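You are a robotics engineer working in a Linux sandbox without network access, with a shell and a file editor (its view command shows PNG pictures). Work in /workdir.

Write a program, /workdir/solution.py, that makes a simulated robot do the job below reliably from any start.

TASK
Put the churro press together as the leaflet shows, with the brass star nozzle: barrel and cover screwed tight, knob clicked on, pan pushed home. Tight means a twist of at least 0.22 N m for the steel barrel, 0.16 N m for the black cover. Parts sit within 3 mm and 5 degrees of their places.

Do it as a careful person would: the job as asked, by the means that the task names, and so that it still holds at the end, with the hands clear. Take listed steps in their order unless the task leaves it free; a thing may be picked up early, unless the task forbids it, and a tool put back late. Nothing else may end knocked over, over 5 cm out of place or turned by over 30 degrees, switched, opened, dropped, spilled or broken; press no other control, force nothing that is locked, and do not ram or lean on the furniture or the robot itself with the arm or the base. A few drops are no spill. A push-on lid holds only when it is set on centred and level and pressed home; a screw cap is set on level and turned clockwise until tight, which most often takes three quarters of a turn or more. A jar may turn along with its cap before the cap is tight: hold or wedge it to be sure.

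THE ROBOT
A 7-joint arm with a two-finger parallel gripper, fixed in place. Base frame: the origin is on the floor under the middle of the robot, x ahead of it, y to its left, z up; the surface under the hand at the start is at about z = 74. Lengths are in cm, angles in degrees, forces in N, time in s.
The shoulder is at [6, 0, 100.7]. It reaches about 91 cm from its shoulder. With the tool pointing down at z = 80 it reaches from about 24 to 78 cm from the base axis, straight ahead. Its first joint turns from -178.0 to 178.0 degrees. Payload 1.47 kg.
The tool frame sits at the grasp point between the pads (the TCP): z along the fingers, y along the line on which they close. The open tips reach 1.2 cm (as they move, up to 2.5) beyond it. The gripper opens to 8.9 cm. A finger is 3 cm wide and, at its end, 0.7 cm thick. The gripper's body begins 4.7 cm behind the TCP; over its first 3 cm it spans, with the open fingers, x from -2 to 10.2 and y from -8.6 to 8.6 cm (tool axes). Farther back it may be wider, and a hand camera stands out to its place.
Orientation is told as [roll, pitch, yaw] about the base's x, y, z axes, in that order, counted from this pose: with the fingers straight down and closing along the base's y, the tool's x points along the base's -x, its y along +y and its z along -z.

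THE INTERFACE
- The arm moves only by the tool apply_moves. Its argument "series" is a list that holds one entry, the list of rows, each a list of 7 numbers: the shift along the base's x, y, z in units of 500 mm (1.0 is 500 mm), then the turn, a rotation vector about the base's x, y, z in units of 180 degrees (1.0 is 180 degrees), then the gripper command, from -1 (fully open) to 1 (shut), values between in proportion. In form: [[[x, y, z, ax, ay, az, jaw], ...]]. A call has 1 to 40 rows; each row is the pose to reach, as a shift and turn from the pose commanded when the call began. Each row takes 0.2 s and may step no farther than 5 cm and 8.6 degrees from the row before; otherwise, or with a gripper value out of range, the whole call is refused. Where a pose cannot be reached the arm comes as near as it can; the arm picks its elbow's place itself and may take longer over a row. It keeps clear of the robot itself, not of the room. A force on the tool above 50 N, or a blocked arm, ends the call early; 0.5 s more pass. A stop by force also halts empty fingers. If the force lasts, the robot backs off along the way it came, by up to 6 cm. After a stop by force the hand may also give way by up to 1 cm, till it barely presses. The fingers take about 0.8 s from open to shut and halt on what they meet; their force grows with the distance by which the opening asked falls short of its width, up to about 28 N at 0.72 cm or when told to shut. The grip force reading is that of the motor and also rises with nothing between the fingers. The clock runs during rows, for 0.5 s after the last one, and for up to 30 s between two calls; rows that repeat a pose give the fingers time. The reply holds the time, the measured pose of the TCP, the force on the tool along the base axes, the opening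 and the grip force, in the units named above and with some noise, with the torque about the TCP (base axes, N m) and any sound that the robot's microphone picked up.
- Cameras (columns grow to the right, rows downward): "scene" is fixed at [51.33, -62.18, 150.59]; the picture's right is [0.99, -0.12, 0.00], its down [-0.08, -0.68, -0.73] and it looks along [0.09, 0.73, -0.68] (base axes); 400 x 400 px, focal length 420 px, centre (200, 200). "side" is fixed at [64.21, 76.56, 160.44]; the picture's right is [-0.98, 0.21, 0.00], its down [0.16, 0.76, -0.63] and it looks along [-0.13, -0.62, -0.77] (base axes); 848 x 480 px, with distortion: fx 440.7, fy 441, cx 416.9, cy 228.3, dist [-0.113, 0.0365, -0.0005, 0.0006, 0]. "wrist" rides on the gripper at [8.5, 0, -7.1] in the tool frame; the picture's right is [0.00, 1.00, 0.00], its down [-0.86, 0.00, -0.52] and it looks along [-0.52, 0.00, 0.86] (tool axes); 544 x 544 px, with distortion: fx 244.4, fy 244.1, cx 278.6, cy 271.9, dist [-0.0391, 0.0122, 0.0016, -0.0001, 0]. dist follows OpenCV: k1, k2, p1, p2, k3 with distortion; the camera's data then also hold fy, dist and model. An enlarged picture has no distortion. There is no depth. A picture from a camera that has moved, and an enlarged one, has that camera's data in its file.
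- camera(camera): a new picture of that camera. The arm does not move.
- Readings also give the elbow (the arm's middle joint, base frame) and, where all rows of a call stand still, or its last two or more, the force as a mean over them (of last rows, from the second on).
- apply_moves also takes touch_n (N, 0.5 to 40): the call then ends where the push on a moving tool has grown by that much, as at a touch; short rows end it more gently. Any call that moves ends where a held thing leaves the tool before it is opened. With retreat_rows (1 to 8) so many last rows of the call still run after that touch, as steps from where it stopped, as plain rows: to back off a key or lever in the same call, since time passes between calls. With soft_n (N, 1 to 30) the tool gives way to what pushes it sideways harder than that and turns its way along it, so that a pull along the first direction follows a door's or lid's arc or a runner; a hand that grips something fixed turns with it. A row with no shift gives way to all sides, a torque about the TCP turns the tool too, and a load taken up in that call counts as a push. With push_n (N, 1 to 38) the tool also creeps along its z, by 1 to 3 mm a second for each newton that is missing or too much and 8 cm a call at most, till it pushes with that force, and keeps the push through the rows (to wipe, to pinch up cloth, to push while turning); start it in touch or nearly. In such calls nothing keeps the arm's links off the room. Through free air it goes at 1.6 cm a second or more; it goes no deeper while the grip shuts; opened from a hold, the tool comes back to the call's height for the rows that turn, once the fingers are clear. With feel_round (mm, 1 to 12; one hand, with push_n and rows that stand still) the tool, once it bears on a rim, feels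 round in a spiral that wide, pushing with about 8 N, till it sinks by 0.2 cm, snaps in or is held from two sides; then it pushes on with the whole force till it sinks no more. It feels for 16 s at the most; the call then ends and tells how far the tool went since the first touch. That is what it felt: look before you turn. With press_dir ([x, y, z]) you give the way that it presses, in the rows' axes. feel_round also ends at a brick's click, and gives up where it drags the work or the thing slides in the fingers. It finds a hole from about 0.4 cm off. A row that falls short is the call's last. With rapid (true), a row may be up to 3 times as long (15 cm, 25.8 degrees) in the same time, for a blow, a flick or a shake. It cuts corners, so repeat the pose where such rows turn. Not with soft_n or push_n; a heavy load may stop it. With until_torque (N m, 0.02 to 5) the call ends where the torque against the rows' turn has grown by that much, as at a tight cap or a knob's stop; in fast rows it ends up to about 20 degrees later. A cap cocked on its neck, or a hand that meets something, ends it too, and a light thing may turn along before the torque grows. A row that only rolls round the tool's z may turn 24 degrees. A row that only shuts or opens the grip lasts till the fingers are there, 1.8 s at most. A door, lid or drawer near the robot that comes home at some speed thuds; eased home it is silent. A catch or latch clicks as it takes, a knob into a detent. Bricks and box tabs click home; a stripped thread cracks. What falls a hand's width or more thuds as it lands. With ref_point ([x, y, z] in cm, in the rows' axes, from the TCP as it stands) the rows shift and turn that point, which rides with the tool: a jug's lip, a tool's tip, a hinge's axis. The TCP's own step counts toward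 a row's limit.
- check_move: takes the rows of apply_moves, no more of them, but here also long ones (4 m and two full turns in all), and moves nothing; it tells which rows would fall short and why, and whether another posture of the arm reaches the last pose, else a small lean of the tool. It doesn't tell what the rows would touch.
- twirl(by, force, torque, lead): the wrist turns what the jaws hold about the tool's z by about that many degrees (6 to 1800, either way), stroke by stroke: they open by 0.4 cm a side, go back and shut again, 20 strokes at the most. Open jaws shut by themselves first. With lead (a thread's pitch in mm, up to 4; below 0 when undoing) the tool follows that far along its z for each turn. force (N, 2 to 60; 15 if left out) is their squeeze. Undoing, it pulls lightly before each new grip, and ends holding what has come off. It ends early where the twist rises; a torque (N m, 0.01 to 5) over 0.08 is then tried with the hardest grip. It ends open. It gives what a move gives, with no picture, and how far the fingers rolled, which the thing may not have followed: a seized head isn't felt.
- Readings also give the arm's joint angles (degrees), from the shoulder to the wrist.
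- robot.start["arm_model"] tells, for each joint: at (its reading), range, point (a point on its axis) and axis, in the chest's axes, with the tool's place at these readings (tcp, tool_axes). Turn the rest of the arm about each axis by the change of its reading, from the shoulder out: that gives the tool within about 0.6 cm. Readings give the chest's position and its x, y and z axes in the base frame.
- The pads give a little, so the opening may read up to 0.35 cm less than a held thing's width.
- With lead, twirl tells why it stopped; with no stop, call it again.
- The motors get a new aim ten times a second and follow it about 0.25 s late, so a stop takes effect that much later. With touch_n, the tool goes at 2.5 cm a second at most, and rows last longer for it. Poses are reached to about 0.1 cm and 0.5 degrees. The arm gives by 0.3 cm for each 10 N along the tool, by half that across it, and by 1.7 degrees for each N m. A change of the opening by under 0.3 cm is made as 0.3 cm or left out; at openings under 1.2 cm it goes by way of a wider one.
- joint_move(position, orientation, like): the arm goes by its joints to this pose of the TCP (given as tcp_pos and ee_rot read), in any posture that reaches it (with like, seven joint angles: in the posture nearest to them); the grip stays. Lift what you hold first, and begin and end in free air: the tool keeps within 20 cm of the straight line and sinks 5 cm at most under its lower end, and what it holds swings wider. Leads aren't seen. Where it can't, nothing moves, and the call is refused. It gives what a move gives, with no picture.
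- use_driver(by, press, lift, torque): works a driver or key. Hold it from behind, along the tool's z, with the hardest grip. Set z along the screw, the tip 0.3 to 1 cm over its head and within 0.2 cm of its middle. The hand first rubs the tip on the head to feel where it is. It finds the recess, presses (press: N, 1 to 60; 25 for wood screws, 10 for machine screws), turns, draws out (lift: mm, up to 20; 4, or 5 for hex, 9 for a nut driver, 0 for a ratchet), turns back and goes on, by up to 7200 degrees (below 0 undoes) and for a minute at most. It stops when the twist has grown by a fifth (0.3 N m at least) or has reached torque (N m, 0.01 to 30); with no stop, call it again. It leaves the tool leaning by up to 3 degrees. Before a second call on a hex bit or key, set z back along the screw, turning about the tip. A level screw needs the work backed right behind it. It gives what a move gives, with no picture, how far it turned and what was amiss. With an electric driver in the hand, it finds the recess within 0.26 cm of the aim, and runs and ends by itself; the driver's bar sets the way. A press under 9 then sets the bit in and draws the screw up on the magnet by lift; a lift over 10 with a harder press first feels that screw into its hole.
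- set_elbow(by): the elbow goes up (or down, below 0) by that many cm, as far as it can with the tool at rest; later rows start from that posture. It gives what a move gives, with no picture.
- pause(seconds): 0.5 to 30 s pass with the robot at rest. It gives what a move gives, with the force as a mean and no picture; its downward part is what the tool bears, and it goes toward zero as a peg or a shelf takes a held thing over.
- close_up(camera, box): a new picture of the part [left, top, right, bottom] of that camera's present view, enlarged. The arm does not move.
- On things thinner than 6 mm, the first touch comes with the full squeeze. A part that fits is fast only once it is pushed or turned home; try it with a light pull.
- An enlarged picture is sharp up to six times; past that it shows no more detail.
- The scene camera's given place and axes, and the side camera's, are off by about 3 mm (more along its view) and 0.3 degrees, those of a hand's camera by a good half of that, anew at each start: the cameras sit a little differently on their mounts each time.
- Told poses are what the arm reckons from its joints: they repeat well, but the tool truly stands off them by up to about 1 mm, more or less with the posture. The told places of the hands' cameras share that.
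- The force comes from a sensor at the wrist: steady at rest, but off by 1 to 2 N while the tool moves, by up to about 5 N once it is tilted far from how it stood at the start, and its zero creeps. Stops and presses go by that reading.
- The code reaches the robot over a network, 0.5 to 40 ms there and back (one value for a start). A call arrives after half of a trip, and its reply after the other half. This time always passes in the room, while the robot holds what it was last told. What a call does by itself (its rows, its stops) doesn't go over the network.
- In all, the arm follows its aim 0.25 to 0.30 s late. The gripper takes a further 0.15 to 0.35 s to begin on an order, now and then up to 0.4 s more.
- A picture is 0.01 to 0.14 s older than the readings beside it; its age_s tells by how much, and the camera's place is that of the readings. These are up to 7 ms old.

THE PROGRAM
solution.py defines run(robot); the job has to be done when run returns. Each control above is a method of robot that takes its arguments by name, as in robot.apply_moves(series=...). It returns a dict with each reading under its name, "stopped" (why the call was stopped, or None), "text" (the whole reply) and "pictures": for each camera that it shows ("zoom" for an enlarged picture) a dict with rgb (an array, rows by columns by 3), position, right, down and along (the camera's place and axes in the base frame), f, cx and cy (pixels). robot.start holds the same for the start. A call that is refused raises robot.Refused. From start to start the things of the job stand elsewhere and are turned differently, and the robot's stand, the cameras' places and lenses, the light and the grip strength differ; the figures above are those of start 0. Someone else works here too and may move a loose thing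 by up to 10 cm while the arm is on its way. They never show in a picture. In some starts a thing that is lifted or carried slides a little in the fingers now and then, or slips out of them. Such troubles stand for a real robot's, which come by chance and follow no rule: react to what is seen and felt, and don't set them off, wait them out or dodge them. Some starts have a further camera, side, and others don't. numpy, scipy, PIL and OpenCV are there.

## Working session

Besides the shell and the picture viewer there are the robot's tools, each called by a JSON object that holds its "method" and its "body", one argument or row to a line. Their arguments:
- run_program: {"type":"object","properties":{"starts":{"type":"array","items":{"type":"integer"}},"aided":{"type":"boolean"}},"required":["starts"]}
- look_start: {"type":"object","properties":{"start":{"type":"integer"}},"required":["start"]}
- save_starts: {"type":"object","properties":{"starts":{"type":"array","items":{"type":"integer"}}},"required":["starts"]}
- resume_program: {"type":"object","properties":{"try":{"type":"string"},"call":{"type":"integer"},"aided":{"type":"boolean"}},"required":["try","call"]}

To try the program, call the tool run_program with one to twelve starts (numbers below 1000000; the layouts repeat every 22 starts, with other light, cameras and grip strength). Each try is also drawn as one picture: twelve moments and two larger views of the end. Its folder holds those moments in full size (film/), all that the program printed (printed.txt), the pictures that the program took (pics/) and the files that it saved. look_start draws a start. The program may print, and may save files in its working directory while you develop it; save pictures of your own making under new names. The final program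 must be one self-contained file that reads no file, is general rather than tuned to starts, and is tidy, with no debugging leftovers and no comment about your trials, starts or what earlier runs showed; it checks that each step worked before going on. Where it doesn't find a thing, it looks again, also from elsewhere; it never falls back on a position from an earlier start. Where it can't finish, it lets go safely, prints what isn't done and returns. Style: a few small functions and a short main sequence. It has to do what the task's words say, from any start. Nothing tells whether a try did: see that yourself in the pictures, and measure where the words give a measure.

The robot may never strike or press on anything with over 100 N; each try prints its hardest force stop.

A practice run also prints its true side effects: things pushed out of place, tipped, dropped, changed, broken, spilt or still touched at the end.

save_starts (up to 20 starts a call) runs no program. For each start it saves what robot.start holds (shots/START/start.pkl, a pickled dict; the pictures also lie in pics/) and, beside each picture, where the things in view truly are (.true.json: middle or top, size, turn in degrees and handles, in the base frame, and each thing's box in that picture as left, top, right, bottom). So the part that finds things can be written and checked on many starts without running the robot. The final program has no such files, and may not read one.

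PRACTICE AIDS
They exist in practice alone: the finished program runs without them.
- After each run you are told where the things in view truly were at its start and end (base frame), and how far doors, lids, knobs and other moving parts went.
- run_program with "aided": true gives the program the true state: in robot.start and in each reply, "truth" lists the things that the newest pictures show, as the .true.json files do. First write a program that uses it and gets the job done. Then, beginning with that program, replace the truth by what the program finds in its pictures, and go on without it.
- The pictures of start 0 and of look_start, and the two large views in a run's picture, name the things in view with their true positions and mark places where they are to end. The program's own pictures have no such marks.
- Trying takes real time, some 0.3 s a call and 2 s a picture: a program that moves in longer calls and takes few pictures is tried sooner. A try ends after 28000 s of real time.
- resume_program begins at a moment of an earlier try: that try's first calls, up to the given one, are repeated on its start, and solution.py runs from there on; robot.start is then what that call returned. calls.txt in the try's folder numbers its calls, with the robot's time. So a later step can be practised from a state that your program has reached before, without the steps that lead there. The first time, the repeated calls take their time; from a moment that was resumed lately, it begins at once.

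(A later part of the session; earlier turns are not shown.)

View /workdir/v/a.png

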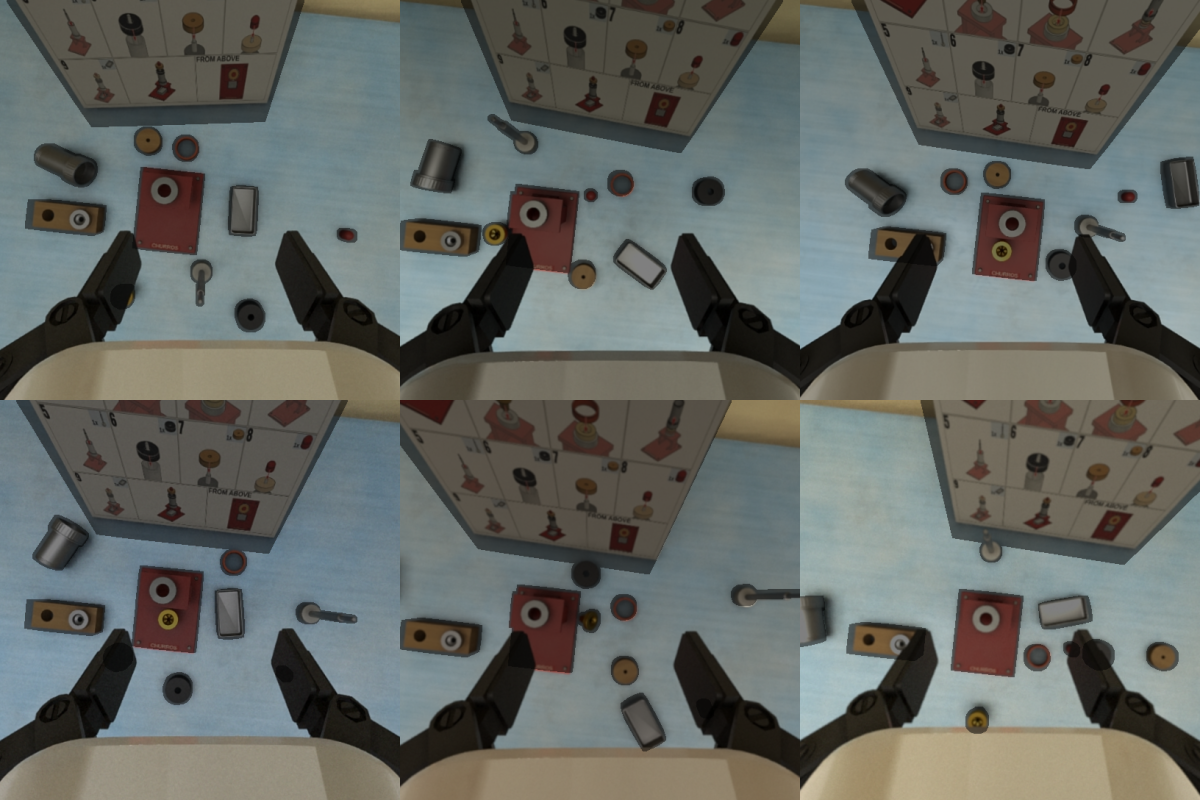

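```bash
cd /workdir && ls && cat build.sh && wc -l src/*.py && cat src/a_geometry.py src/b_things.py
```

```text
build.sh
cal0.npy
cal0b.npy
core.py
dev.py
kin.py
lib0.py
meas.py
meas2.py
meas3.py
meas4.py
mont.py
ortho.py
pics
runs
shots
solution.py
src
start0
t.py
v
x_collect.py
#!/bin/bash
# build.sh [extra files]: joins the modules into solution.py
python3 - "$@" <<'PY'
import sys,glob
parts=[open(f).read().strip('\n') for f in sorted(glob.glob('/workdir/src/*.py'))]
open('/workdir/core.py','w').write('\n\n\n'.join(parts)+'\n')
parts+=[open(f).read().strip('\n') for f in sys.argv[1:]]
open('/workdir/solution.py','w').write('\n\n\n'.join(parts)+'\n')
PY
  207 src/a_geometry.py
   42 src/b_things.py
  158 src/c_arm.py
  217 src/d_vision.py
  141 src/e_scene.py
  765 total
"""Assemble the churro press: nozzle, gasket, barrel, plunger, cover, palm disc, knob, pan.

Every thing is found by fitting its shape to the wrist camera's pictures. Lengths are in cm,
angles in degrees, forces in N; a pose is a 4 x 4 matrix in the robot's base frame.
"""
import itertools
from dataclasses import dataclass
from functools import cached_property

import cv2
import numpy as np
from numpy.lib.stride_tricks import sliding_window_view
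from scipy.ndimage import gaussian_filter1d
from scipy.spatial.transform import Rotation

TABLE = 74.0
X, Y, UP = np.eye(3)


class Setback(Exception):
    """A step did not work out; looking again and repeating it may help."""


# ---------------------------------------------------------------- geometry

def shift(x=0.0, y=0.0, z=0.0):
    pose = np.eye(4)
    pose[:3, 3] = x, y, z
    return pose


def turn(axis, degrees=1.0):
    pose = np.eye(4)
    pose[:3, :3] = cv2.Rodrigues(np.radians(degrees) * np.asarray(axis, float))[0]
    return pose


def inverse(pose):
    return np.linalg.inv(pose)


def carry(pose, points):
    return np.asarray(points, float) @ pose[:3, :3].T + pose[:3, 3]


def unit(vectors):
    return vectors / (np.linalg.norm(vectors, axis=-1, keepdims=True) + 1e-12)


def turn_between(start, end):
    """Rotation vector, in degrees, that takes one pose's axes to the other's."""
    return Rotation.from_matrix(end[:3, :3] @ start[:3, :3].T).as_rotvec(degrees=True)


def distance(a, b):
    return np.linalg.norm(a[:3, 3] - b[:3, 3])


def tilt(pose):
    return np.degrees(np.arccos(np.clip(pose[2, 2], -1, 1)))


def heading(vector):
    return np.degrees(np.arctan2(vector[1], vector[0]))


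def about(point, motion):
    return shift(*point) @ motion @ shift(*-np.asarray(point))


def box(x, y, z):
    """A block, as (middle, half sizes, radius of rounding), from its three ranges."""
    low, high = np.sort([x, y, z], axis=1).T
    return [*(low + high) / 2, *(high - low) / 2, 0.0]


def drum(radius, low, high, core=(0.0, 0.0)):
    return [0.0, 0.0, (low + high) / 2, *core, (high - low) / 2, radius]


def skin(blocks, spacing):
    """Points spread over the surface of some blocks."""
    points = []
    for block in np.array(blocks):
        half = block[3:6] + [block[6], block[6], 0]
        axes = [np.linspace(-h, h, 2 + int(2 * h / spacing)) for h in half]
        grid = np.stack(np.meshgrid(*axes), -1).reshape(-1, 3)
        grid = grid[(np.abs(grid) > half - 1e-6).any(1)]
        core = np.clip(grid[:, :2], -block[3:5], block[3:5])
        out = grid[:, :2] - core
        grid[:, :2] = core + unit(out) * np.minimum(np.hypot(*out.T), block[6])[:, None]
        points.append(grid + block[:3])
    return np.vstack(points)


class Solids:
    """Blocks placed in the room, to keep clear of and to tell what they hide."""

    def __init__(self, placed):
        poses = np.array([pose for pose, blocks in placed for _ in blocks])
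        self.blocks = np.vstack([blocks for _, blocks in placed])
        self.axes = poses[:, :3, :3]
        self.middles = poses[:, :3, 3] + np.einsum("bij,bj->bi", self.axes, self.blocks[:, :3])

    def distance(self, points):
        local = np.abs((points[None] - self.middles[:, None]) @ self.axes)
        x, y, z = np.moveaxis(local - self.blocks[:, None, 3:6], -1, 0)
        side = np.hypot(np.maximum(x, 0), np.maximum(y, 0)) + np.minimum(np.maximum(x, y), 0)
        side -= self.blocks[:, 6:]
        outside = np.hypot(np.maximum(side, 0), np.maximum(z, 0))
        return (outside + np.minimum(np.maximum(side, z), 0)).min(0)

    def hide(self, points, eye):
        length = np.linalg.norm(eye - points, axis=1)
        way = (eye - points) / length[:, None]
        gone = np.full(len(points), 0.3)
        hidden = np.zeros(len(points), bool)
        for _ in range(30):
            live = np.flatnonzero(~hidden & (gone < length - 2.5))
            if not len(live):
                break
            free = self.distance(points[live] + gone[live, None] * way[live])
            hidden[live] = free < -0.02
            gone[live] += np.maximum(free, 0.25)
        return hidden


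class Shape:
    """An outline (radius, height) swept round an upright axis, or round a core rectangle.

    The blocks are a coarser form of it, the leans are the ways in which it can lie on a level surface.
    """

    CELL = 0.02

    def __init__(self, outline, blocks, tone, leans=(0,), core=(0.0, 0.0)):
        self.outline, self.core = np.array(outline, float), np.array(core)
        self.blocks, self.tone, self.leans = blocks, tone, leans
        self.round = not any(core)
        self.radius, self.height = self.outline.max(0)
        self.middle = np.array([0, 0, self.height / 2])
        self.span = np.hypot(np.linalg.norm(core) + self.radius, self.height / 2)
        self.spacing = min(self.span / 12, 0.4)
        self.skin = skin(blocks, 0.9)
        self.sides = np.roll(self.outline, -1, axis=0) - self.outline
        bends = (unit(self.sides) * np.roll(unit(self.sides), 1, axis=0)).sum(1)
        corners = self.outline[(bends < 0.85) & (self.outline[:, 0] > 0)]
        self.creases = [self.ring(*corner, self.spacing) for corner in corners]
        self.faces = np.vstack([self.ring(*corner + step * side, 3 * self.spacing)[0]
                                for corner, side in zip(self.outline, self.sides)
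                                for step in self.steps(side, 3 * self.spacing)])
        section = np.zeros((int(self.height / self.CELL) + 6, int(self.radius / self.CELL) + 4), np.uint8)
        cv2.fillPoly(section, [np.int32(self.outline / self.CELL + [0.5, 2.5])], 1)
        self.section = cv2.erode(section, np.ones((3, 3), np.uint8)) > 0

    @staticmethod
    def steps(side, spacing):
        count = 1 + int(np.hypot(*side) / spacing)
        return (np.arange(count)[:, None] + 0.5) / count

    def ring(self, radius, height, spacing):
        """Points and directions along the level ring through a point of the outline."""
        angles = np.linspace(0, 2 * np.pi, 4 * (1 + int(1.57 * radius / spacing)), endpoint=False) + 0.01
        out = np.c_[np.cos(angles), np.sin(angles)]
        flat, along = [radius * out + np.sign(out) * self.core], [out[:, ::-1] * [-1, 1]]
        for axis, sign in itertools.product((0, 1), (-1, 1)):
            run = np.arange(-self.core[axis], self.core[axis], spacing)
            side = np.c_[run, np.full(len(run), sign * (self.core[1 - axis] + radius))]
            flat.append(side[:, ::1 - 2 * axis])
            along.append(np.tile(np.eye(2)[axis], (len(run), 1)))
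        flat, along = np.vstack(flat), np.vstack(along)
        return np.c_[flat, np.full(len(flat), height)], np.c_[along, np.zeros(len(flat))]

    def flanks(self, eye):
        """Points and directions along the lines where a round surface turns away from the eye."""
        for (r, z), (dr, dz) in zip(self.outline, self.sides):
            cosine = (r + dr * (eye[2] - z) / dz) / (np.hypot(*eye[:2]) + 1e-9) if dz > 0 else 2
            if self.round and abs(cosine) < 1:
                steps = self.steps((dr, dz), self.spacing)
                for angle in np.arctan2(eye[1], eye[0]) + np.arccos(cosine) * np.array([-1, 1]):
                    out = np.array([np.cos(angle), np.sin(angle), 0])
                    along = dr * out + dz * UP
                    yield r * out + z * UP + steps * along, np.tile(unit(along), (len(steps), 1))

    def shows(self, points, eye):
        """Which points of the surface the shape itself does not hide from the eye."""
        rays = points[:, None] + np.geomspace(0.12, 2 * self.span, 36)[:, None] * unit(eye - points)[:, None]
        radii = np.hypot(*(np.maximum(np.abs(rays[..., i]) - self.core[i], 0) for i in (0, 1)))
        rows = np.clip(np.int32(rays[..., 2] / self.CELL + 2.5), 0, self.section.shape[0] - 1)
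        columns = np.minimum(np.int32(radii / self.CELL + 0.5), self.section.shape[1] - 1)
        return ~self.section[rows, columns].any(1)

    def edges(self, eye):
        """The edges that an eye, given in the shape's own frame, can see."""
        points, along = (np.vstack(part) for part in zip(*self.creases, *self.flanks(eye)))
        seen = self.shows(points, eye)
        return points[seen], along[seen]

    def lowest(self, pose):
        radii, heights = self.outline.T
        x, y, z = pose[2, :3]
        return pose[2, 3] + (heights * z - radii * np.hypot(x, y)).min() - self.core @ np.abs([x, y])

    def resting(self, x, y, level, lean=0.0, yaw=0.0):
        """The pose with the middle over (x, y) and the lowest point on the given level."""
        pose = turn(UP, yaw) @ turn(Y, lean) @ shift(*-self.middle)
        return shift(x, y, level - self.lowest(pose)) @ pose
# ---------------------------------------------------------------- the things

# Tones: middle and spread of log(red / green), log(blue / green), log(brightness), all against the table's.
BRASS = (0.4, -1.2, -0.4), (0.3, 0.5, 2.0)
WOOD = (0.4, -0.58, -0.1), (0.13, 0.2, 0.7)
ORANGE = (0.8, -0.4, -0.4), (0.42, 0.35, 1.0)
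RED = (1.1, -0.15, -0.5), (0.55, 0.25, 1.0)
BLACK = (0.13, -0.08, -1.3), (0.25, 0.25, 0.7)
GREY = (0.15, -0.12, 0.0), (0.12, 0.13, 1.2)
PAPER = (0.21, -0.2, 0.0), (0.09, 0.1, 0.7)
BARE = (0.0, 0.0, 0.0), (0.12, 0.1, 0.6)

DOME = [(1.09 * np.cos(a), 1.3 + 0.9 * np.sin(a)) for a in np.linspace(0, np.pi / 2, 8)[:-1]]
SHAPES = {
    "nozzle": Shape([(0, 0), (0.85, 0), (1.25, 2.24), (2.13, 2.24), (2.13, 3.16), (1.24, 3.2), (0, 1.2)],
                    [drum(1.1, 0, 2.2), drum(2.15, 2.2, 3.2)], BRASS, (0, 59, 180)),
    "gasket": Shape([(2.18, 0.02), (2.575, 0.04), (2.575, 0.96), (2.18, 0.99)], [drum(2.6, 0, 1)], ORANGE, (0, 90)),
    "barrel": Shape([(2.7, 0), (3.0, 0.03), (3.0, 2.55), (2.5, 2.56), (2.5, 9.47), (2.2, 9.5), (2.2, 2.2), (2.7, 2.2)],
                    [drum(3.0, 0, 2.6), drum(2.5, 2.6, 9.5)], GREY, (0, 94, 180)),
    "plunger": Shape([(0, 0), (2.09, 0.03), (2.09, 1.25), (0.7, 1.26), (0.7, 10.35), (0.4, 10.45), (0.4, 13.03), (0, 13.1)],
                     [drum(2.1, 0, 1.3), drum(0.7, 1.3, 10.4), drum(0.4, 10.4, 13.1)], GREY, (0, 98)),
    "cover": Shape([(2.55, 0), (2.88, 0.05), (2.88, 1.67), (0.755, 1.7), (0.755, 1.1), (2.55, 1.1)],
                   [drum(2.9, 0, 1.7)], BLACK, (0, 90, 180)),
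    "disc": Shape([(0.45, 0), (2.685, 0.05), (2.685, 1.35), (0.45, 1.4)], [drum(2.7, 0, 1.4)], WOOD, (0, 90)),
    "knob": Shape([(0, 0), (1.06, 0.02), *DOME, (0, 2.2)], [drum(1.1, 0, 2.2)], RED, (0, 90)),
    "pan": Shape([(0, 0), (0.58, 0.1), (0.6, 1.77), (0.45, 1.8), (0.4, 0.2), (0, 0.15)],
                 [drum(0.6, 0, 1.8, (4.65, 2.1))], GREY, (0, 180), (4.65, 2.1)),
    "nozzle block": Shape([(0, 0), (0.1, 0.02), (0.1, 2.58), (0, 2.6)], [drum(0.1, 0, 3.7, (6.9, 2.7))], WOOD, (0,), (6.9, 2.7)),
}

# The stand's frame: on the table under the boss, with x the way in which the pan goes in.
PLATE_TOP, PLATE_MIDDLE, BOSS_TOP = 0.6, -4.1, 7.3
PLATE = Shape([(0, 0), (0.1, 0.02), (0.1, 0.55), (0, PLATE_TOP)], [drum(0.1, 0, PLATE_TOP, (8.9, 6.9))], RED, (0,), (8.9, 6.9))
BOSS = Shape([(1.31, 0), (2.62, 0.05), (2.62, 1.07), (1.31, 1.1)], [drum(2.65, 0, 1.1)], GREY)
STAND = [box((-13.1, 4.9), (-7, 7), (0, PLATE_TOP)), box((-3.3, 3.3), (-5, 5), (5.4, 6.2)), drum(2.65, 6.2, BOSS_TOP),
         box((3.2, 3.7), (-2.9, 2.9), (0, 2.2)),
         *[box((-1.8, 1.8), (3.8 * side, 5 * side), (0, 5.4)) for side in (-1, 1)],
         *[box((-3, 3), (2.83 * side, 3.3 * side), (0, 1.2)) for side in (-1, 1)]]

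LEAFLET_WIDTH, LEAFLET_LEAN = 42, 28
LEAFLET = [box((0, 10), (-22, 22), (-5, 31))]
FURNITURE = [(shift(z=TABLE), [box((-200, 200), (-200, 200), (-50, 0))])]
```

```bash
cd /workdir && cat src/c_arm.py src/d_vision.py
```

```text
# ---------------------------------------------------------------- the arm

FULL_GAP = 8.88
PAD = 1.55
FINGERS_DOWN = turn(Y, 180)
CAMERA = np.array([8.5, 0.0, -7.1])
CAMERA_LEAN = 31.3


def tip_reach(gap):
    """How far the finger tips stand beyond the TCP at an opening."""
    return np.sqrt(5.5 ** 2 - (gap / 2 - 0.9) ** 2) - 3.0


def finger_blocks(gap):
    tip, blocks = tip_reach(gap), []
    elbow = np.interp(gap, [0, 5.3, FULL_GAP], [5.3, 7.5, 8.7])
    for side in (-1, 1):
        blocks += [box((-PAD, PAD), (side * gap / 2, side * (gap / 2 + 0.7)), (tip - 4.1, tip)),
                   box((-0.9, 0.9), (side * (gap / 2 + 0.7), side * (gap / 2 + 1.4)), (tip - 5.5, tip - 0.9)),
                   box((-0.9, 0.9), (side * (gap / 2 + 1.4), side * (gap / 2 + 3.0)), (-7.0, tip - 4.4)),
                   box((-0.8, 0.8), (side * (gap / 2 + 3.0), side * elbow), (-8.5, tip - 5.9))]
    return blocks


PALM = [box((-2.3, 2.3), (-5.2, 5.2), (-8.0, -4.7)), box((-3.7, 3.7), (-5.2, 5.2), (-18.0, -8.0)),
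        box((-5.7, -3.2), (-1.8, 1.8), (-12.2, -8.2))]
CAMERA_BODY = [box((8.0, 11.3), (-1.3, 1.3), (-10.4, -6.8)), box((3.7, 8.0), (-0.5, 0.5), (-13.0, -9.0))]
HAND_SKIN = skin(PALM + CAMERA_BODY, 1.1)


def tool_axes(yaw, lean=0.0):
    """Fingers down, the camera out along the yaw, and the finger tips swung that way by the lean."""
    return turn(UP, yaw + 180) @ turn(Y, lean) @ FINGERS_DOWN


class Kinematics:
    """Postures of the arm with the elbow up, and the room that its links take."""

    def __init__(self, start):
        model, chest = start["arm_model"], np.array(start["chest position"])
        self.zero = np.array(model["at"])
        self.limits = (np.array(model["range"]) + [4, -4]).T
        self.points, self.axes = np.array(model["point"]) + chest, unit(np.array(model["axis"]))
        self.tool = shift(*(model["tcp"] + chest))
        self.tool[:3, :3] = Rotation.from_matrix(np.transpose(model["tool_axes"])).as_matrix()
        self.shoulder, _, _, elbow, _, wrist, flange = self.points
        self.length = np.linalg.norm(elbow - self.shoulder) + np.linalg.norm(wrist - elbow)
        x, y, self.wrist_back = carry(inverse(self.tool), wrist)
        self.wrist_aside = np.hypot(x, y)

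    def forward(self, joints):
        rotation, origin, points, axes = np.eye(3), np.zeros(3), [], []
        for angle, point, axis in zip(np.radians(joints - self.zero), self.points, self.axes):
            points.append(rotation @ point + origin)
            axes.append(rotation @ axis)
            rotation = rotation @ cv2.Rodrigues(angle * axis)[0]
            origin = points[-1] - rotation @ point
        moved = shift(*origin)
        moved[:3, :3] = rotation
        return moved @ self.tool, np.array(points), np.array(axes)

    def slack(self, pose):
        """How much reach is left at a pose of the tool."""
        x, y, z = carry(inverse(pose), self.shoulder)
        return self.length - np.hypot(np.hypot(x, y) - self.wrist_aside, z - self.wrist_back)

    def solve(self, pose, joints=None):
        if self.slack(pose) < 0.25:
            return None
        if joints is None:
            bearing = heading(carry(pose, self.wrist_back * UP) - self.shoulder)
            camera_side = heading(np.cross(pose[:3, 1], -UP))
            joints = np.array([bearing, 30, 0, 95, 0, 55, (bearing - camera_side + 180) % 360 - 180])
        for _ in range(30):
            at, points, axes = self.forward(joints)
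            error = np.r_[pose[:3, 3] - at[:3, 3], 20 * np.radians(turn_between(at, pose))]
            if np.linalg.norm(error) < 0.03:
                return joints
            jacobian = np.vstack([np.cross(axes, at[:3, 3] - points).T, 20 * axes.T]) * [1, 1, 0.3, 1, 1, 1, 1]
            step = jacobian.T @ np.linalg.solve(jacobian @ jacobian.T + 0.3 * np.eye(6), error)
            step = np.degrees(step) * [1, 1, 0.3, 1, 1, 1, 1]
            joints = np.clip(joints + step / max(1, np.abs(step).max() / 25), *self.limits)
        return None

    def links(self, joints):
        """The tool's pose, and balls that cover the wrist and the forearm."""
        pose, points, axes = self.forward(joints)
        wrist, ahead, aside = points[5], axes[4], axes[5]
        offsets = [(0, 0), (0, -4), (-6, -5), (-12, -3), (-18, 0), (-25, 0)]
        balls = [wrist + a * ahead + b * aside for a, b in offsets]
        return pose, np.vstack([balls, points[3], carry(pose, [[0, 0, -20], [0, 0, -25]])])


class Arm:
    """The robot's controls, in terms of poses."""

    def __init__(self, robot):
        self.robot, self.reading = robot, robot.start
        self.kinematics = Kinematics(robot.start)
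        self.jaw = -1.0
        picture = robot.start["pictures"]["wrist"]
        self.lens = View.of(picture, np.zeros(3))
        self.picture_size = len(picture["rgb"])
        self.first_pose, self.distortion = self.pose, picture["dist"][:2]

    @property
    def pose(self):
        pose = shift(*self.reading["tcp_pos"])
        pose[:3, :3] = Rotation.from_euler("xyz", self.reading["ee_rot"], degrees=True).as_matrix()
        return pose @ FINGERS_DOWN

    @property
    def gap(self):
        return self.reading["finger_gap"]

    @property
    def joints(self):
        return np.array(self.reading["joint angles"])

    def wrist_pixels(self, points):
        """Where points fall in the wrist camera's plain, distorted picture."""
        flat = self.lens.project(carry(self.first_pose @ inverse(self.pose), points)) - self.lens.centre
        square = np.minimum(np.square(flat / self.lens.focal).sum(1, keepdims=True), 2)
        return self.lens.centre + flat * (1 + self.distortion[0] * square + self.distortion[1] * square ** 2)

    def ask(self, control, **arguments):
        try:
            return getattr(self.robot, control)(**arguments)
        except self.robot.Refused as refusal:
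            raise Setback(f"{control} was refused: {refusal}") from None

    def call(self, control, **arguments):
        self.reading = self.ask(control, **arguments)
        return self.reading

    def rows(self, steps, **options):
        """Run rows of (shift, turn); tells whether the call ran to its end."""
        rows = [[*(np.array(s[:3]) / 50).tolist(), *(np.array(s[3:]) / 180).tolist(), self.jaw] for s in steps]
        return not self.call("apply_moves", series=[rows], **options)["stopped"]

    def slide(self, goal, pace=2.0, **options):
        """Go straight to a pose, by so many cm a row; tells whether nothing stopped the arm."""
        way = np.r_[goal[:3, 3] - self.pose[:3, 3], turn_between(self.pose, goal)]
        count = int(min(38, 1 + max(np.linalg.norm(way[:3]) / pace, np.linalg.norm(way[3:]) / 6)))
        return self.rows([way * min(1, i / count) for i in range(1, count + 2)], **options)

    def swing(self, joints):
        """Go to a posture by the joints, through free air."""
        pose = self.kinematics.forward(joints)[0] @ inverse(FINGERS_DOWN)
        angles = Rotation.from_matrix(pose[:3, :3]).as_euler("xyz", degrees=True)
        self.call("joint_move", position=pose[:3, 3].tolist(), orientation=angles.tolist(), like=joints.tolist())
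        if self.reading["stopped"]:
            raise Setback(f"the arm was stopped on its way: {self.reading['stopped']}")

    def grip(self, gap):
        self.jaw = float(np.clip(1 - 2 * gap / FULL_GAP, -1, 1))
        self.rows([np.zeros(6)] * 3)
# ---------------------------------------------------------------- pictures

class View:
    """A picture without distortion, with the camera's true place."""

    def __init__(self, image, camera, focal, centre, white):
        self.image, self.camera, self.focal, self.centre, self.white = image, camera, focal, centre, white
        self.eye, self.size, self.tones = camera[:3, 3], np.array(image.shape[1::-1]), {}

    @classmethod
    def of(cls, picture, mount_error, white=None):
        image, focal = picture["rgb"].astype(np.float32), picture["f"]
        centre = np.array([picture["cx"], picture["cy"]]) - 0.5
        if picture.get("dist") is not None:
            lens = np.array([[focal, 0, centre[0]], [0, picture["fy"], centre[1]], [0, 0, 1]])
            plain = np.array([[focal, 0, centre[0]], [0, focal, centre[1]], [0, 0, 1]])
            image = cv2.undistort(image, lens, np.array(picture["dist"]), None, plain)
        camera = shift(*picture["position"])
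        camera[:3, :3] = Rotation.from_matrix(np.c_[picture["right"], picture["down"], picture["along"]]).as_matrix()
        return cls(image, camera @ shift(*mount_error), focal, centre, white)

    def project(self, points):
        local = (points - self.eye) @ self.camera[:3, :3]
        return self.centre + self.focal * local[..., :2] / np.maximum(local[..., 2:], 0.1)

    def on_level(self, pixels, level):
        flat = (np.asarray(pixels) - self.centre) / self.focal
        rays = flat @ self.camera[:3, :2].T + self.camera[:3, 2]
        return self.eye + rays * (level - self.eye[2]) / np.minimum(rays[..., 2:], -0.01)

    def scale_at(self, point):
        """Pixels to the cm."""
        return self.focal / max((point - self.eye) @ self.camera[:3, 2], 1.0)

    def holds(self, pixels):
        return ((pixels > 2) & (pixels < self.size - 3)).all(-1)

    def reduced(self, point, scale):
        """The picture at no more than about so many pixels to the cm at a point."""
        factor = scale / self.scale_at(point)
        if factor > 0.8:
            return self
        image = cv2.resize(self.image, None, fx=factor, fy=factor, interpolation=cv2.INTER_AREA)
        return View(image, self.camera, self.focal * factor, (self.centre + 0.5) * factor - 0.5, self.white)

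    @cached_property
    def colours(self):
        red, green, blue = np.moveaxis(np.log(cv2.GaussianBlur(self.image, (0, 0), 0.7) + 4), -1, 0)
        return np.stack([red - green, blue - green, (red + green + blue) / 3], -1)

    def likeness(self, tone):
        if tone not in self.tones:
            self.tones[tone] = np.exp(-0.5 * np.square(np.square((self.colours - self.white - tone[0]) / tone[1])).sum(-1))
        return self.tones[tone]

    def covered(self, placed):
        """Mask of the pixels that some placed blocks fill."""
        mask = np.zeros(self.size[::-1], np.uint8)
        for pose, blocks in placed:
            for block in blocks:
                points = carry(pose, skin([block], 0.4 * max(block[3:])))
                points = points[(points - self.eye) @ self.camera[:3, 2] > 1]
                if len(points) > 2:
                    cv2.fillConvexPoly(mask, cv2.convexHull(np.int32(self.project(points))), 1)
        return cv2.dilate(mask, np.ones((5, 5), np.uint8)) > 0

    @cached_property
    def grain(self):
        """Edges as complex numbers: the angle is twice that of the gradient, the size nears 1 where it is clear."""
        logs = np.log(cv2.GaussianBlur(self.image, (0, 0), 0.7) + 15)
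        slopes = (cv2.Sobel(logs, -1, 1, 0) + 1j * cv2.Sobel(logs, -1, 0, 1)) / 8
        return (slopes ** 2).mean(-1) / ((np.abs(slopes) ** 2).mean(-1) + 0.03 ** 2)

    def outline(self, shape, pose, solids=None):
        """A shape's edge points in view, their pixels, the normals there, and the share that is in view."""
        points, along = shape.edges(carry(inverse(pose), self.eye))
        placed = carry(pose, points)
        pixels = self.project(placed)
        normals = unit(self.project(carry(pose, points + 0.01 * along)) - pixels)[:, ::-1] * [1, -1]
        seen = self.holds(pixels)
        if solids:
            seen &= ~solids.hide(placed, self.eye)
        return points[seen], pixels[seen], normals[seen], seen.sum() / max(len(seen), 1)

    def nearest_edges(self, pixels, normals, reach):
        """How far along its normal the best edge lies from each pixel, and how clear it is."""
        steps = np.arange(-reach - 2, reach + 2.1, 0.5)
        lines = pixels[:, None] + steps[:, None] * normals[:, None]
        sideways = normals[:, None, ::-1] * [1, -1]
        profiles = np.mean([cv2.remap(self.image, np.float32(lines + s * sideways), None, cv2.INTER_LINEAR,
                                      borderMode=cv2.BORDER_REPLICATE) for s in (-2, -1, 0, 1, 2)], 0)
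        slopes = np.linalg.norm(gaussian_filter1d(profiles, 2, axis=1, order=1), axis=2)
        before, here, after = slopes[:, 3:-5], slopes[:, 4:-4], slopes[:, 5:-3]
        merit = np.sqrt(here) * np.exp(-(steps[4:-4] / reach) ** 2) * (here > before) * (here >= after)
        best = np.arange(len(pixels)), merit.argmax(1)
        between = (after - before)[best] / (np.abs(2 * here - before - after)[best] + 1e-6)
        contrast = (merit[best] > 0) * here[best] / (0.006 * (profiles.mean((1, 2)) + 40))
        return steps[4:-4][best[1]] + 0.25 * np.clip(between, -1, 1), contrast ** 2 / (1 + contrast ** 2)


def sum_over(field, pixels, weights, reach):
    """Weighted mean of a field at some pixels, for every shift of them within the reach."""
    windows = sliding_window_view(np.pad(field, reach), (2 * reach + 1,) * 2)
    columns, rows = np.int32(pixels + 0.5).T
    return np.real(np.tensordot(weights, windows[rows, columns], 1)) / len(pixels)


def match(view, shape, pose, reach, solids=None):
    """Shift a pose on its level, by up to the reach, to where edges and colour agree best; gives (score, pose)."""
    _, pixels, normals, share = view.outline(shape, pose, solids)
    faces = carry(pose, shape.faces[shape.shows(shape.faces, carry(inverse(pose), view.eye))])
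    if solids:
        faces = faces[~solids.hide(faces, view.eye)]
    faces = view.project(faces)
    faces = faces[view.holds(faces)]
    if share < 0.3 or len(faces) < 3 or len(pixels) < 10:
        return 0.0, pose
    middle = carry(pose, shape.middle)
    reach = int(reach * view.scale_at(middle))
    edges = sum_over(view.grain, pixels, (normals @ [1, -1j]) ** 2, reach)
    scores = edges * (0.3 + 0.7 * sum_over(view.likeness(shape.tone), faces, np.ones(len(faces)), reach)) * min(1, share + 0.3)
    best = np.array(np.unravel_index(scores.argmax(), scores.shape))[::-1] - reach
    return scores.max(), shift(*view.on_level(view.project(middle) + best, middle[2]) - middle) @ pose


def refine(view, shape, pose, doubt, solids=None, reach=0.25):
    """Fit a pose to the edges; doubt bounds its shift and turn along the base's axes. Gives (agreement, pose)."""
    middle, first = carry(pose, shape.middle), pose
    scale, change = view.scale_at(middle), np.zeros(6)

    def changed(by):
        return shift(*by[:3]) @ about(middle, turn(by[3:])) @ first

    for width in np.geomspace(max(reach * scale, 3), 2.5, 5):
        points, pixels, normals, share = view.outline(shape, pose, solids)
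        if len(points) < 15:
            return 0.0, pose
        offsets, clear = view.nearest_edges(pixels, normals, round(width))
        targets = (pixels * normals).sum(1) + offsets

        def misses(by):
            return (view.project(carry(changed(by), points)) * normals).sum(1) - targets

        slopes = np.array([misses(change + step) - misses(change) for step in 0.01 * np.eye(6)]).T / 0.01
        for narrowing in (0.6, 0.4, 0.3, 0.3):
            miss = misses(change)
            weights = clear / (1 + (miss / (narrowing * width)) ** 2) ** 2 * 30 / len(points) / (0.3 * width) ** 2
            normal = slopes.T * weights @ slopes + np.diag(1 / np.square(doubt))
            change = change - np.linalg.solve(normal, slopes.T @ (weights * miss) + change / np.square(doubt))
        pose = changed(change)
    return np.mean(clear * (np.abs(misses(change)) < max(1.2, 0.03 * scale))), pose


def likely_spots(view, shape, allowed, count):
    """Places where a shape's colour and edges gather."""
    size = 0.6 * shape.span * view.scale_at(view.on_level(view.centre, TABLE))
    tone = view.likeness(shape.tone) * allowed
    evidence = cv2.GaussianBlur(np.float32(tone), (0, 0), size / 2)
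    evidence *= cv2.GaussianBlur(np.float32(np.abs(view.grain) * tone), (0, 0), size / 2)
    floor = max(0.002, 0.05 * evidence.max())
    for _ in range(count):
        _, peak, _, spot = cv2.minMaxLoc(evidence)
        if peak < floor:
            return
        cv2.circle(evidence, spot, int(2 * size), 0, -1)
        yield view.on_level(spot, TABLE + min(shape.height / 2, 2.5))


def ways_to_lie(shape):
    for lean in shape.leans:
        period = 360 if lean % 180 else 1 if shape.round else 180
        for yaw in range(0, period, 15 if shape.span > 4 else 30):
            yield lean, yaw


def detect(view, shape, spot, level_at, solids, reach=1.0):
    """The best way in which a thing can be at rest near a spot; gives (score, pose)."""
    found = []
    guesses = [match(view, shape, shape.resting(*spot[:2], level_at(spot), *way), reach + 0.6 * shape.span)
               for way in ways_to_lie(shape)]
    for _, pose in sorted(guesses, key=lambda guess: -guess[0])[:4]:
        middle = carry(pose, shape.middle)
        settled = view.on_level(view.project(middle), middle[2] + level_at(middle) - shape.lowest(pose))
        pose = match(view, shape, shift(*settled - middle) @ pose, 1.0, solids)[1]
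        pose = refine(view, shape, pose, (0.5, 0.5, 0.02, 0.1, 0.1, 10), solids, 0.6)[1]
        found.append((match(view, shape, pose, 0.15, solids)[0] * (1 if tilt(pose) < 5 else 0.9), pose))
    return max(found, key=lambda guess: guess[0])


def table_colour(view):
    """The colour of the table in an overview: that of its bluer pixels."""
    colours = view.colours[:view.size[1] // 2].reshape(-1, 3)
    blueness = colours[:, 1] - colours[:, 0]
    return np.median(colours[blueness > np.percentile(blueness, 95) - 0.15], axis=0)


def table_top(view):
    """Corners of the stretch of table that an overview shows."""
    bare = cv2.morphologyEx(np.uint8(view.likeness(BARE) > 0.5), cv2.MORPH_OPEN, np.ones((7, 7), np.uint8))
    patches = cv2.findContours(bare, cv2.RETR_EXTERNAL, cv2.CHAIN_APPROX_SIMPLE)[0]
    if not patches:
        return np.zeros((0, 3))
    return view.on_level(cv2.convexHull(max(patches, key=cv2.contourArea))[:, 0], TABLE)


def leaflet_foot(view):
    """The long straight border between table and paper; gives (score, pose of its middle)."""
    ahead, across = np.meshgrid(np.arange(65, 110, 0.25), np.arange(-60, 60, 0.5), indexing="ij")
    grid, found = np.stack([ahead, across, np.full_like(ahead, TABLE)], -1), []
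    for yaw in range(-30, 31):
        turned = about((85, 0, 0), turn(UP, yaw))
        pixels = np.float32(view.project(carry(turned, grid)))
        bare, paper = (cv2.blur(cv2.remap(np.float32(view.likeness(tone)), pixels, None, cv2.INTER_LINEAR), (1, 4))
                       for tone in (BARE, PAPER))
        border = cv2.blur(np.roll(bare, 2, axis=0) * np.roll(paper, -2, axis=0), (2 * LEAFLET_WIDTH, 1))
        found.append((border.max(), turned @ shift(*grid[np.unravel_index(border.argmax(), border.shape)])))
    return max(found, key=lambda guess: guess[0])
```

```bash
cd /workdir && cat src/e_scene.py dev.py t.py x_collect.py mont.py
```

```text
# ---------------------------------------------------------------- what is where

OVERVIEWS = [(50, -18), (72, 7), (50, 32)]
MORE_OVERVIEWS = [(68, -25), (68, 38), (42, 5), (58, 10), (42, -30), (42, 45)]
FAIR, SURE = 0.28, 0.42


class Scene:
    """The things as last seen, and the looking that keeps them up to date."""

    def __init__(self, arm):
        self.arm = arm
        self.mount_error, self.white = np.zeros(3), None
        self.stand = self.leaflet = None
        self.table = np.zeros((0, 2), np.float32)
        self.loose, self.fitted = {}, {}
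        self.held, self.in_hand = None, None

    def placed(self, but=()):
        """Every known thing that is not in the hand, as (pose, blocks)."""
        things = {**self.loose, **self.fitted}
        placed = [(pose, SHAPES[name].blocks) for name, pose in things.items() if name not in but]
        if self.stand is not None and "stand" not in but:
            placed.append((self.stand, STAND))
        if self.leaflet is not None:
            placed.append((self.leaflet, LEAFLET))
        return placed

    def hand(self):
        return [(self.arm.pose, PALM + finger_blocks(self.arm.gap))]

    def screens(self, but=()):
        """What may hide a thing from the camera."""
        held = [(self.arm.pose @ self.in_hand, SHAPES[self.held].blocks)] if self.held not in (None, *but) else []
        return Solids(self.hand() + held + self.placed(but))

    def level_at(self, point):
        if self.stand is not None:
            x, y, _ = carry(inverse(self.stand), point)
            if abs(x - PLATE_MIDDLE) < 9 and abs(y) < 7:
                return TABLE + PLATE_TOP
        return TABLE

    def inside_table(self, point):
        return cv2.pointPolygonTest(self.table, (float(point[0]), float(point[1])), True)

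    def picture(self):
        picture = self.arm.ask("camera", camera="wrist")["pictures"]["wrist"]
        view = View.of(picture, self.mount_error, self.white)
        if self.white is None:
            self.white = view.white = table_colour(view)
        return view

    def close_up(self, points):
        """An enlarged picture that holds some points."""
        pixels = self.arm.wrist_pixels(points)
        size = self.arm.picture_size
        half = np.clip(np.ptp(pixels, axis=0).max() / 2, size / 12, size / 2)
        middle = np.clip((pixels.min(0) + pixels.max(0)) / 2, half, size - half)
        corners = [int(value) for value in (*middle - half, *middle + half)]
        return View.of(self.arm.ask("close_up", camera="wrist", box=corners)["pictures"]["zoom"], self.mount_error, self.white)

    def measure(self, shape, pose, doubt, but, reach=1.0):
        """Fit a shape that is within the reach of a pose to a close-up; gives (agreement, pose)."""
        points = carry(pose, shape.skin)
        view = self.close_up(np.vstack([points + 0.7 * reach * way for way in (X, -X, Y, -Y)]))
        screens = self.screens(but)
        coarse = view.reduced(carry(pose, shape.middle), 14)
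        pose = match(coarse, shape, pose, reach, screens)[1]
        pose = refine(coarse, shape, pose, doubt, screens, 0.4)[1]
        return refine(view, shape, pose, doubt, screens, 0.15)

    def search(self, view, name, count=4, on_stand=False):
        """Guesses, as (score, pose), of where a thing lies in an overview, away from the known things."""
        shape, but = SHAPES[name], (name, "stand") if on_stand else (name,)
        allowed = np.zeros(view.size[::-1], np.uint8)
        cv2.fillConvexPoly(allowed, cv2.convexHull(np.int32(view.project(table_top(view)))), 1)
        allowed[view.covered(view.hand + self.placed(but))] = 0
        screens, others = Solids(view.hand + self.placed((name,))), Solids(FURNITURE + self.placed((name,)))
        guesses = [detect(view, shape, spot, self.level_at, screens) for spot in likely_spots(view, shape, allowed, count)]
        return sorted(((score, pose) for score, pose in guesses
                       if np.mean(others.distance(carry(pose, shape.skin)) < -0.3) < 0.1), key=lambda guess: -guess[0])

    def take_stock(self, views, names):
        """Find things in some overviews; the surest claims its place first."""
        guesses = {name: self.best_guess(views, name) for name in names}
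        while guesses:
            name = max(guesses, key=lambda key: guesses[key][0])
            score, pose = guesses.pop(name)
            if score < FAIR:
                return
            self.loose[name] = pose
            taken = Solids([(pose, SHAPES[name].blocks)])
            for other, (_, guess) in guesses.items():
                if guess is not None and taken.distance(carry(guess, SHAPES[other].skin)).min() < 0:
                    guesses[other] = self.best_guess(views, other)

    def best_guess(self, views, name):
        guesses = [pose for view in views for _, pose in self.search(view, name)[:2]]
        return max([(0.0, None)] + [(self.support(views, name, pose) or 0.0, pose) for pose in guesses], key=lambda guess: guess[0])

    def support(self, views, name, pose):
        """How well the overviews that show a pose bear it out; None if none shows it."""
        shape, scores = SHAPES[name], []
        for view in views:
            screens = Solids(view.hand + self.placed((name,)))
            if view.outline(shape, pose, screens)[3] > 0.6:
                scores.append(match(view, shape, pose, 0.6, screens)[0])
        return np.mean(scores) if scores else None

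    def refresh(self, view):
        """Look for the things that an overview does not show where they were."""
        gone = {name: pose for name, pose in self.loose.items() if (self.support([view], name, pose) or 1) < FAIR}
        for name in gone:
            del self.loose[name]
        self.take_stock([view], [name for name in SHAPES if name not in (*self.loose, *self.fitted, self.held)])
        return gone

    def overview(self):
        view = self.picture()
        view.hand = self.hand()
        self.table = cv2.convexHull(np.float32(np.vstack([self.table, table_top(view)[:, :2]])))[:, 0]
        return view

    def find_stand(self, views):
        found = [(0.0, None)]
        for view in views:
            screens = Solids(view.hand)
            allowed = np.zeros(view.size[::-1], np.uint8)
            cv2.fillConvexPoly(allowed, cv2.convexHull(np.int32(view.project(table_top(view)))), 1)
            for spot in likely_spots(view, PLATE, allowed, 2):
                score, plate = detect(view, PLATE, spot, lambda _: TABLE, screens)
                for yaw in (0, 180):
                    stand = shift(*plate[:2, 3], TABLE) @ turn(UP, heading(plate[:, 0]) + yaw) @ shift(-PLATE_MIDDLE)
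                    found.append((score * match(view, BOSS, stand @ shift(z=BOSS_TOP - BOSS.height), 0.8, screens)[0], stand))
        score, stand = max(found, key=lambda guess: guess[0])
        self.stand = stand if score > FAIR ** 2 else None

    def find_leaflet(self, views):
        score, foot = max((leaflet_foot(view) for view in views), key=lambda guess: guess[0])
        self.leaflet = foot @ turn(Y, LEAFLET_LEAN) if score > 0.15 else None
from core import *
import pickle,json,time,glob,re
np.set_printoptions(suppress=True,precision=3,linewidth=160)
NAMES={'brass star nozzle':'nozzle','orange gasket':'gasket','white plunger':'plunger','wooden palm disc':'disc','steel drip pan':'pan','steel barrel':'barrel','black cover':'cover','red knob':'knob','nozzle block':'nozzle block'}
def truth(i):
    T={}
    for c in ['scene','wrist','side']:
        for t in json.load(open(f'shots/{i%22}/pics/000_{c}.true.json'))['things']:
            if t['name'] in NAMES: T[NAMES[t['name']]]=t
    return T
def pose_of(r):
    pose = shift(*r["tcp_pos"]); pose[:3, :3] = Rotation.from_euler("xyz", r["ee_rot"], degrees=True).as_matrix(); return pose @ FINGERS_DOWN
def draw(im,view,shape,pose,solids=None,col=(0,255,0),k=1):
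    for u in view.outline(shape,pose,solids)[1]: cv2.circle(im,tuple(np.int32(((u+.5)*k-.5)*16)),10,col,-1,cv2.LINE_AA,4)
def bgr(view,k=1): return cv2.resize(np.uint8(np.clip(view.image[:,:,::-1],0,255)),None,fx=k,fy=k)
def grid(ims,cols,out,size=None):
    if size: ims=[cv2.resize(i,(size,size),interpolation=cv2.INTER_AREA) for i in ims]
    ims=list(ims)
    while len(ims)%cols: ims.append(np.zeros_like(ims[0]))
    cv2.imwrite(out,np.vstack([np.hstack(ims[i:i+cols]) for i in range(0,len(ims),cols)]))
class FakeArm:
    gap=8.88
    def show(s,r):
        s.r=r; v=View.of(r['pictures']['wrist'],np.zeros(3)); s.pose=v.camera@turn(UP,-90)@turn(Y,CAMERA_LEAN)@shift(*-CAMERA)
    def ask(s,*a,**k): return s.r
from dev import *
ims=[]
for i in (1,4,6,8,9,13):
    T=truth(i); a=FakeArm(); sc=Scene(a); views=[]; t0=time.time()
    for r in pickle.load(open(f'runs/007_start{i}/survey.pkl','rb')):
        a.show(r); views.append(sc.overview())
    sc.find_stand(views); t1=time.time(); sc.find_leaflet(views); t2=time.time(); sc.take_stock(views,SHAPES)
    print(i,sc.stand[:2,3],heading(sc.stand[:,0]).round(1),sc.leaflet[:2,3],heading(sc.leaflet[:,0]).round(1),[round(leaflet_foot(v)[0].item(),2) for v in views],np.array([t1-t0,t2-t1,time.time()-t2]).round(1))
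    print('   ',' '.join(f"{n}:{sc.support(views,n,p):.2f}/{np.linalg.norm(carry(p,SHAPES[n].middle)-T[n]['centre']) if n in T else -1:.1f}/{tilt(p):.0f}" for n,p in sc.loose.items()), [n for n in SHAPES if n not in sc.loose])
    v=views[1]; im=bgr(v); im[v.covered(sc.placed())]//=2; ims.append(im)
grid(ims,3,'v/a.png',400)
import pickle
def run(robot):
    arm=Arm(robot); K=arm.kinematics; out=[]
    spots=[(50,-18),(70,7),(50,32)]
    if arm.pose[1,3]>0: spots=spots[::-1]
    for x,y in spots:
        T=shift(x,y,116)@tool_axes(heading([x-6,y]),CAMERA_LEAN)@shift(*-CAMERA)
        arm.swing(K.solve(T))
        r=robot.camera(camera='wrist'); out.append(r)
    pickle.dump(out,open('survey.pkl','wb'))
import sys, cv2, numpy as np
# usage: mont.py out cols size [rot] files...
out,cols,size=sys.argv[1],int(sys.argv[2]),int(sys.argv[3]); fs=sys.argv[4:]
rot=fs[0]=='rot'
if rot: fs=fs[1:]
ims=[]
for f in fs:
    im=cv2.imread(f)
    if im is None: continue
    if rot: im=im[::-1,::-1]
    s=size/max(im.shape[:2]); im=cv2.resize(im,None,fx=s,fy=s,interpolation=cv2.INTER_AREA if s<1 else cv2.INTER_CUBIC)
    c=np.zeros((size,size,3),np.uint8); c[:im.shape[0],:im.shape[1]]=im[:size,:size]
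    cv2.putText(c,f.split('/')[-1][:-4],(3,12),0,0.42,(0,255,255),1); ims.append(c)
while len(ims)%cols: ims.append(np.zeros_like(ims[0]))
cv2.imwrite(out,np.vstack([np.hstack(ims[i:i+cols]) for i in range(0,len(ims),cols)]))
```

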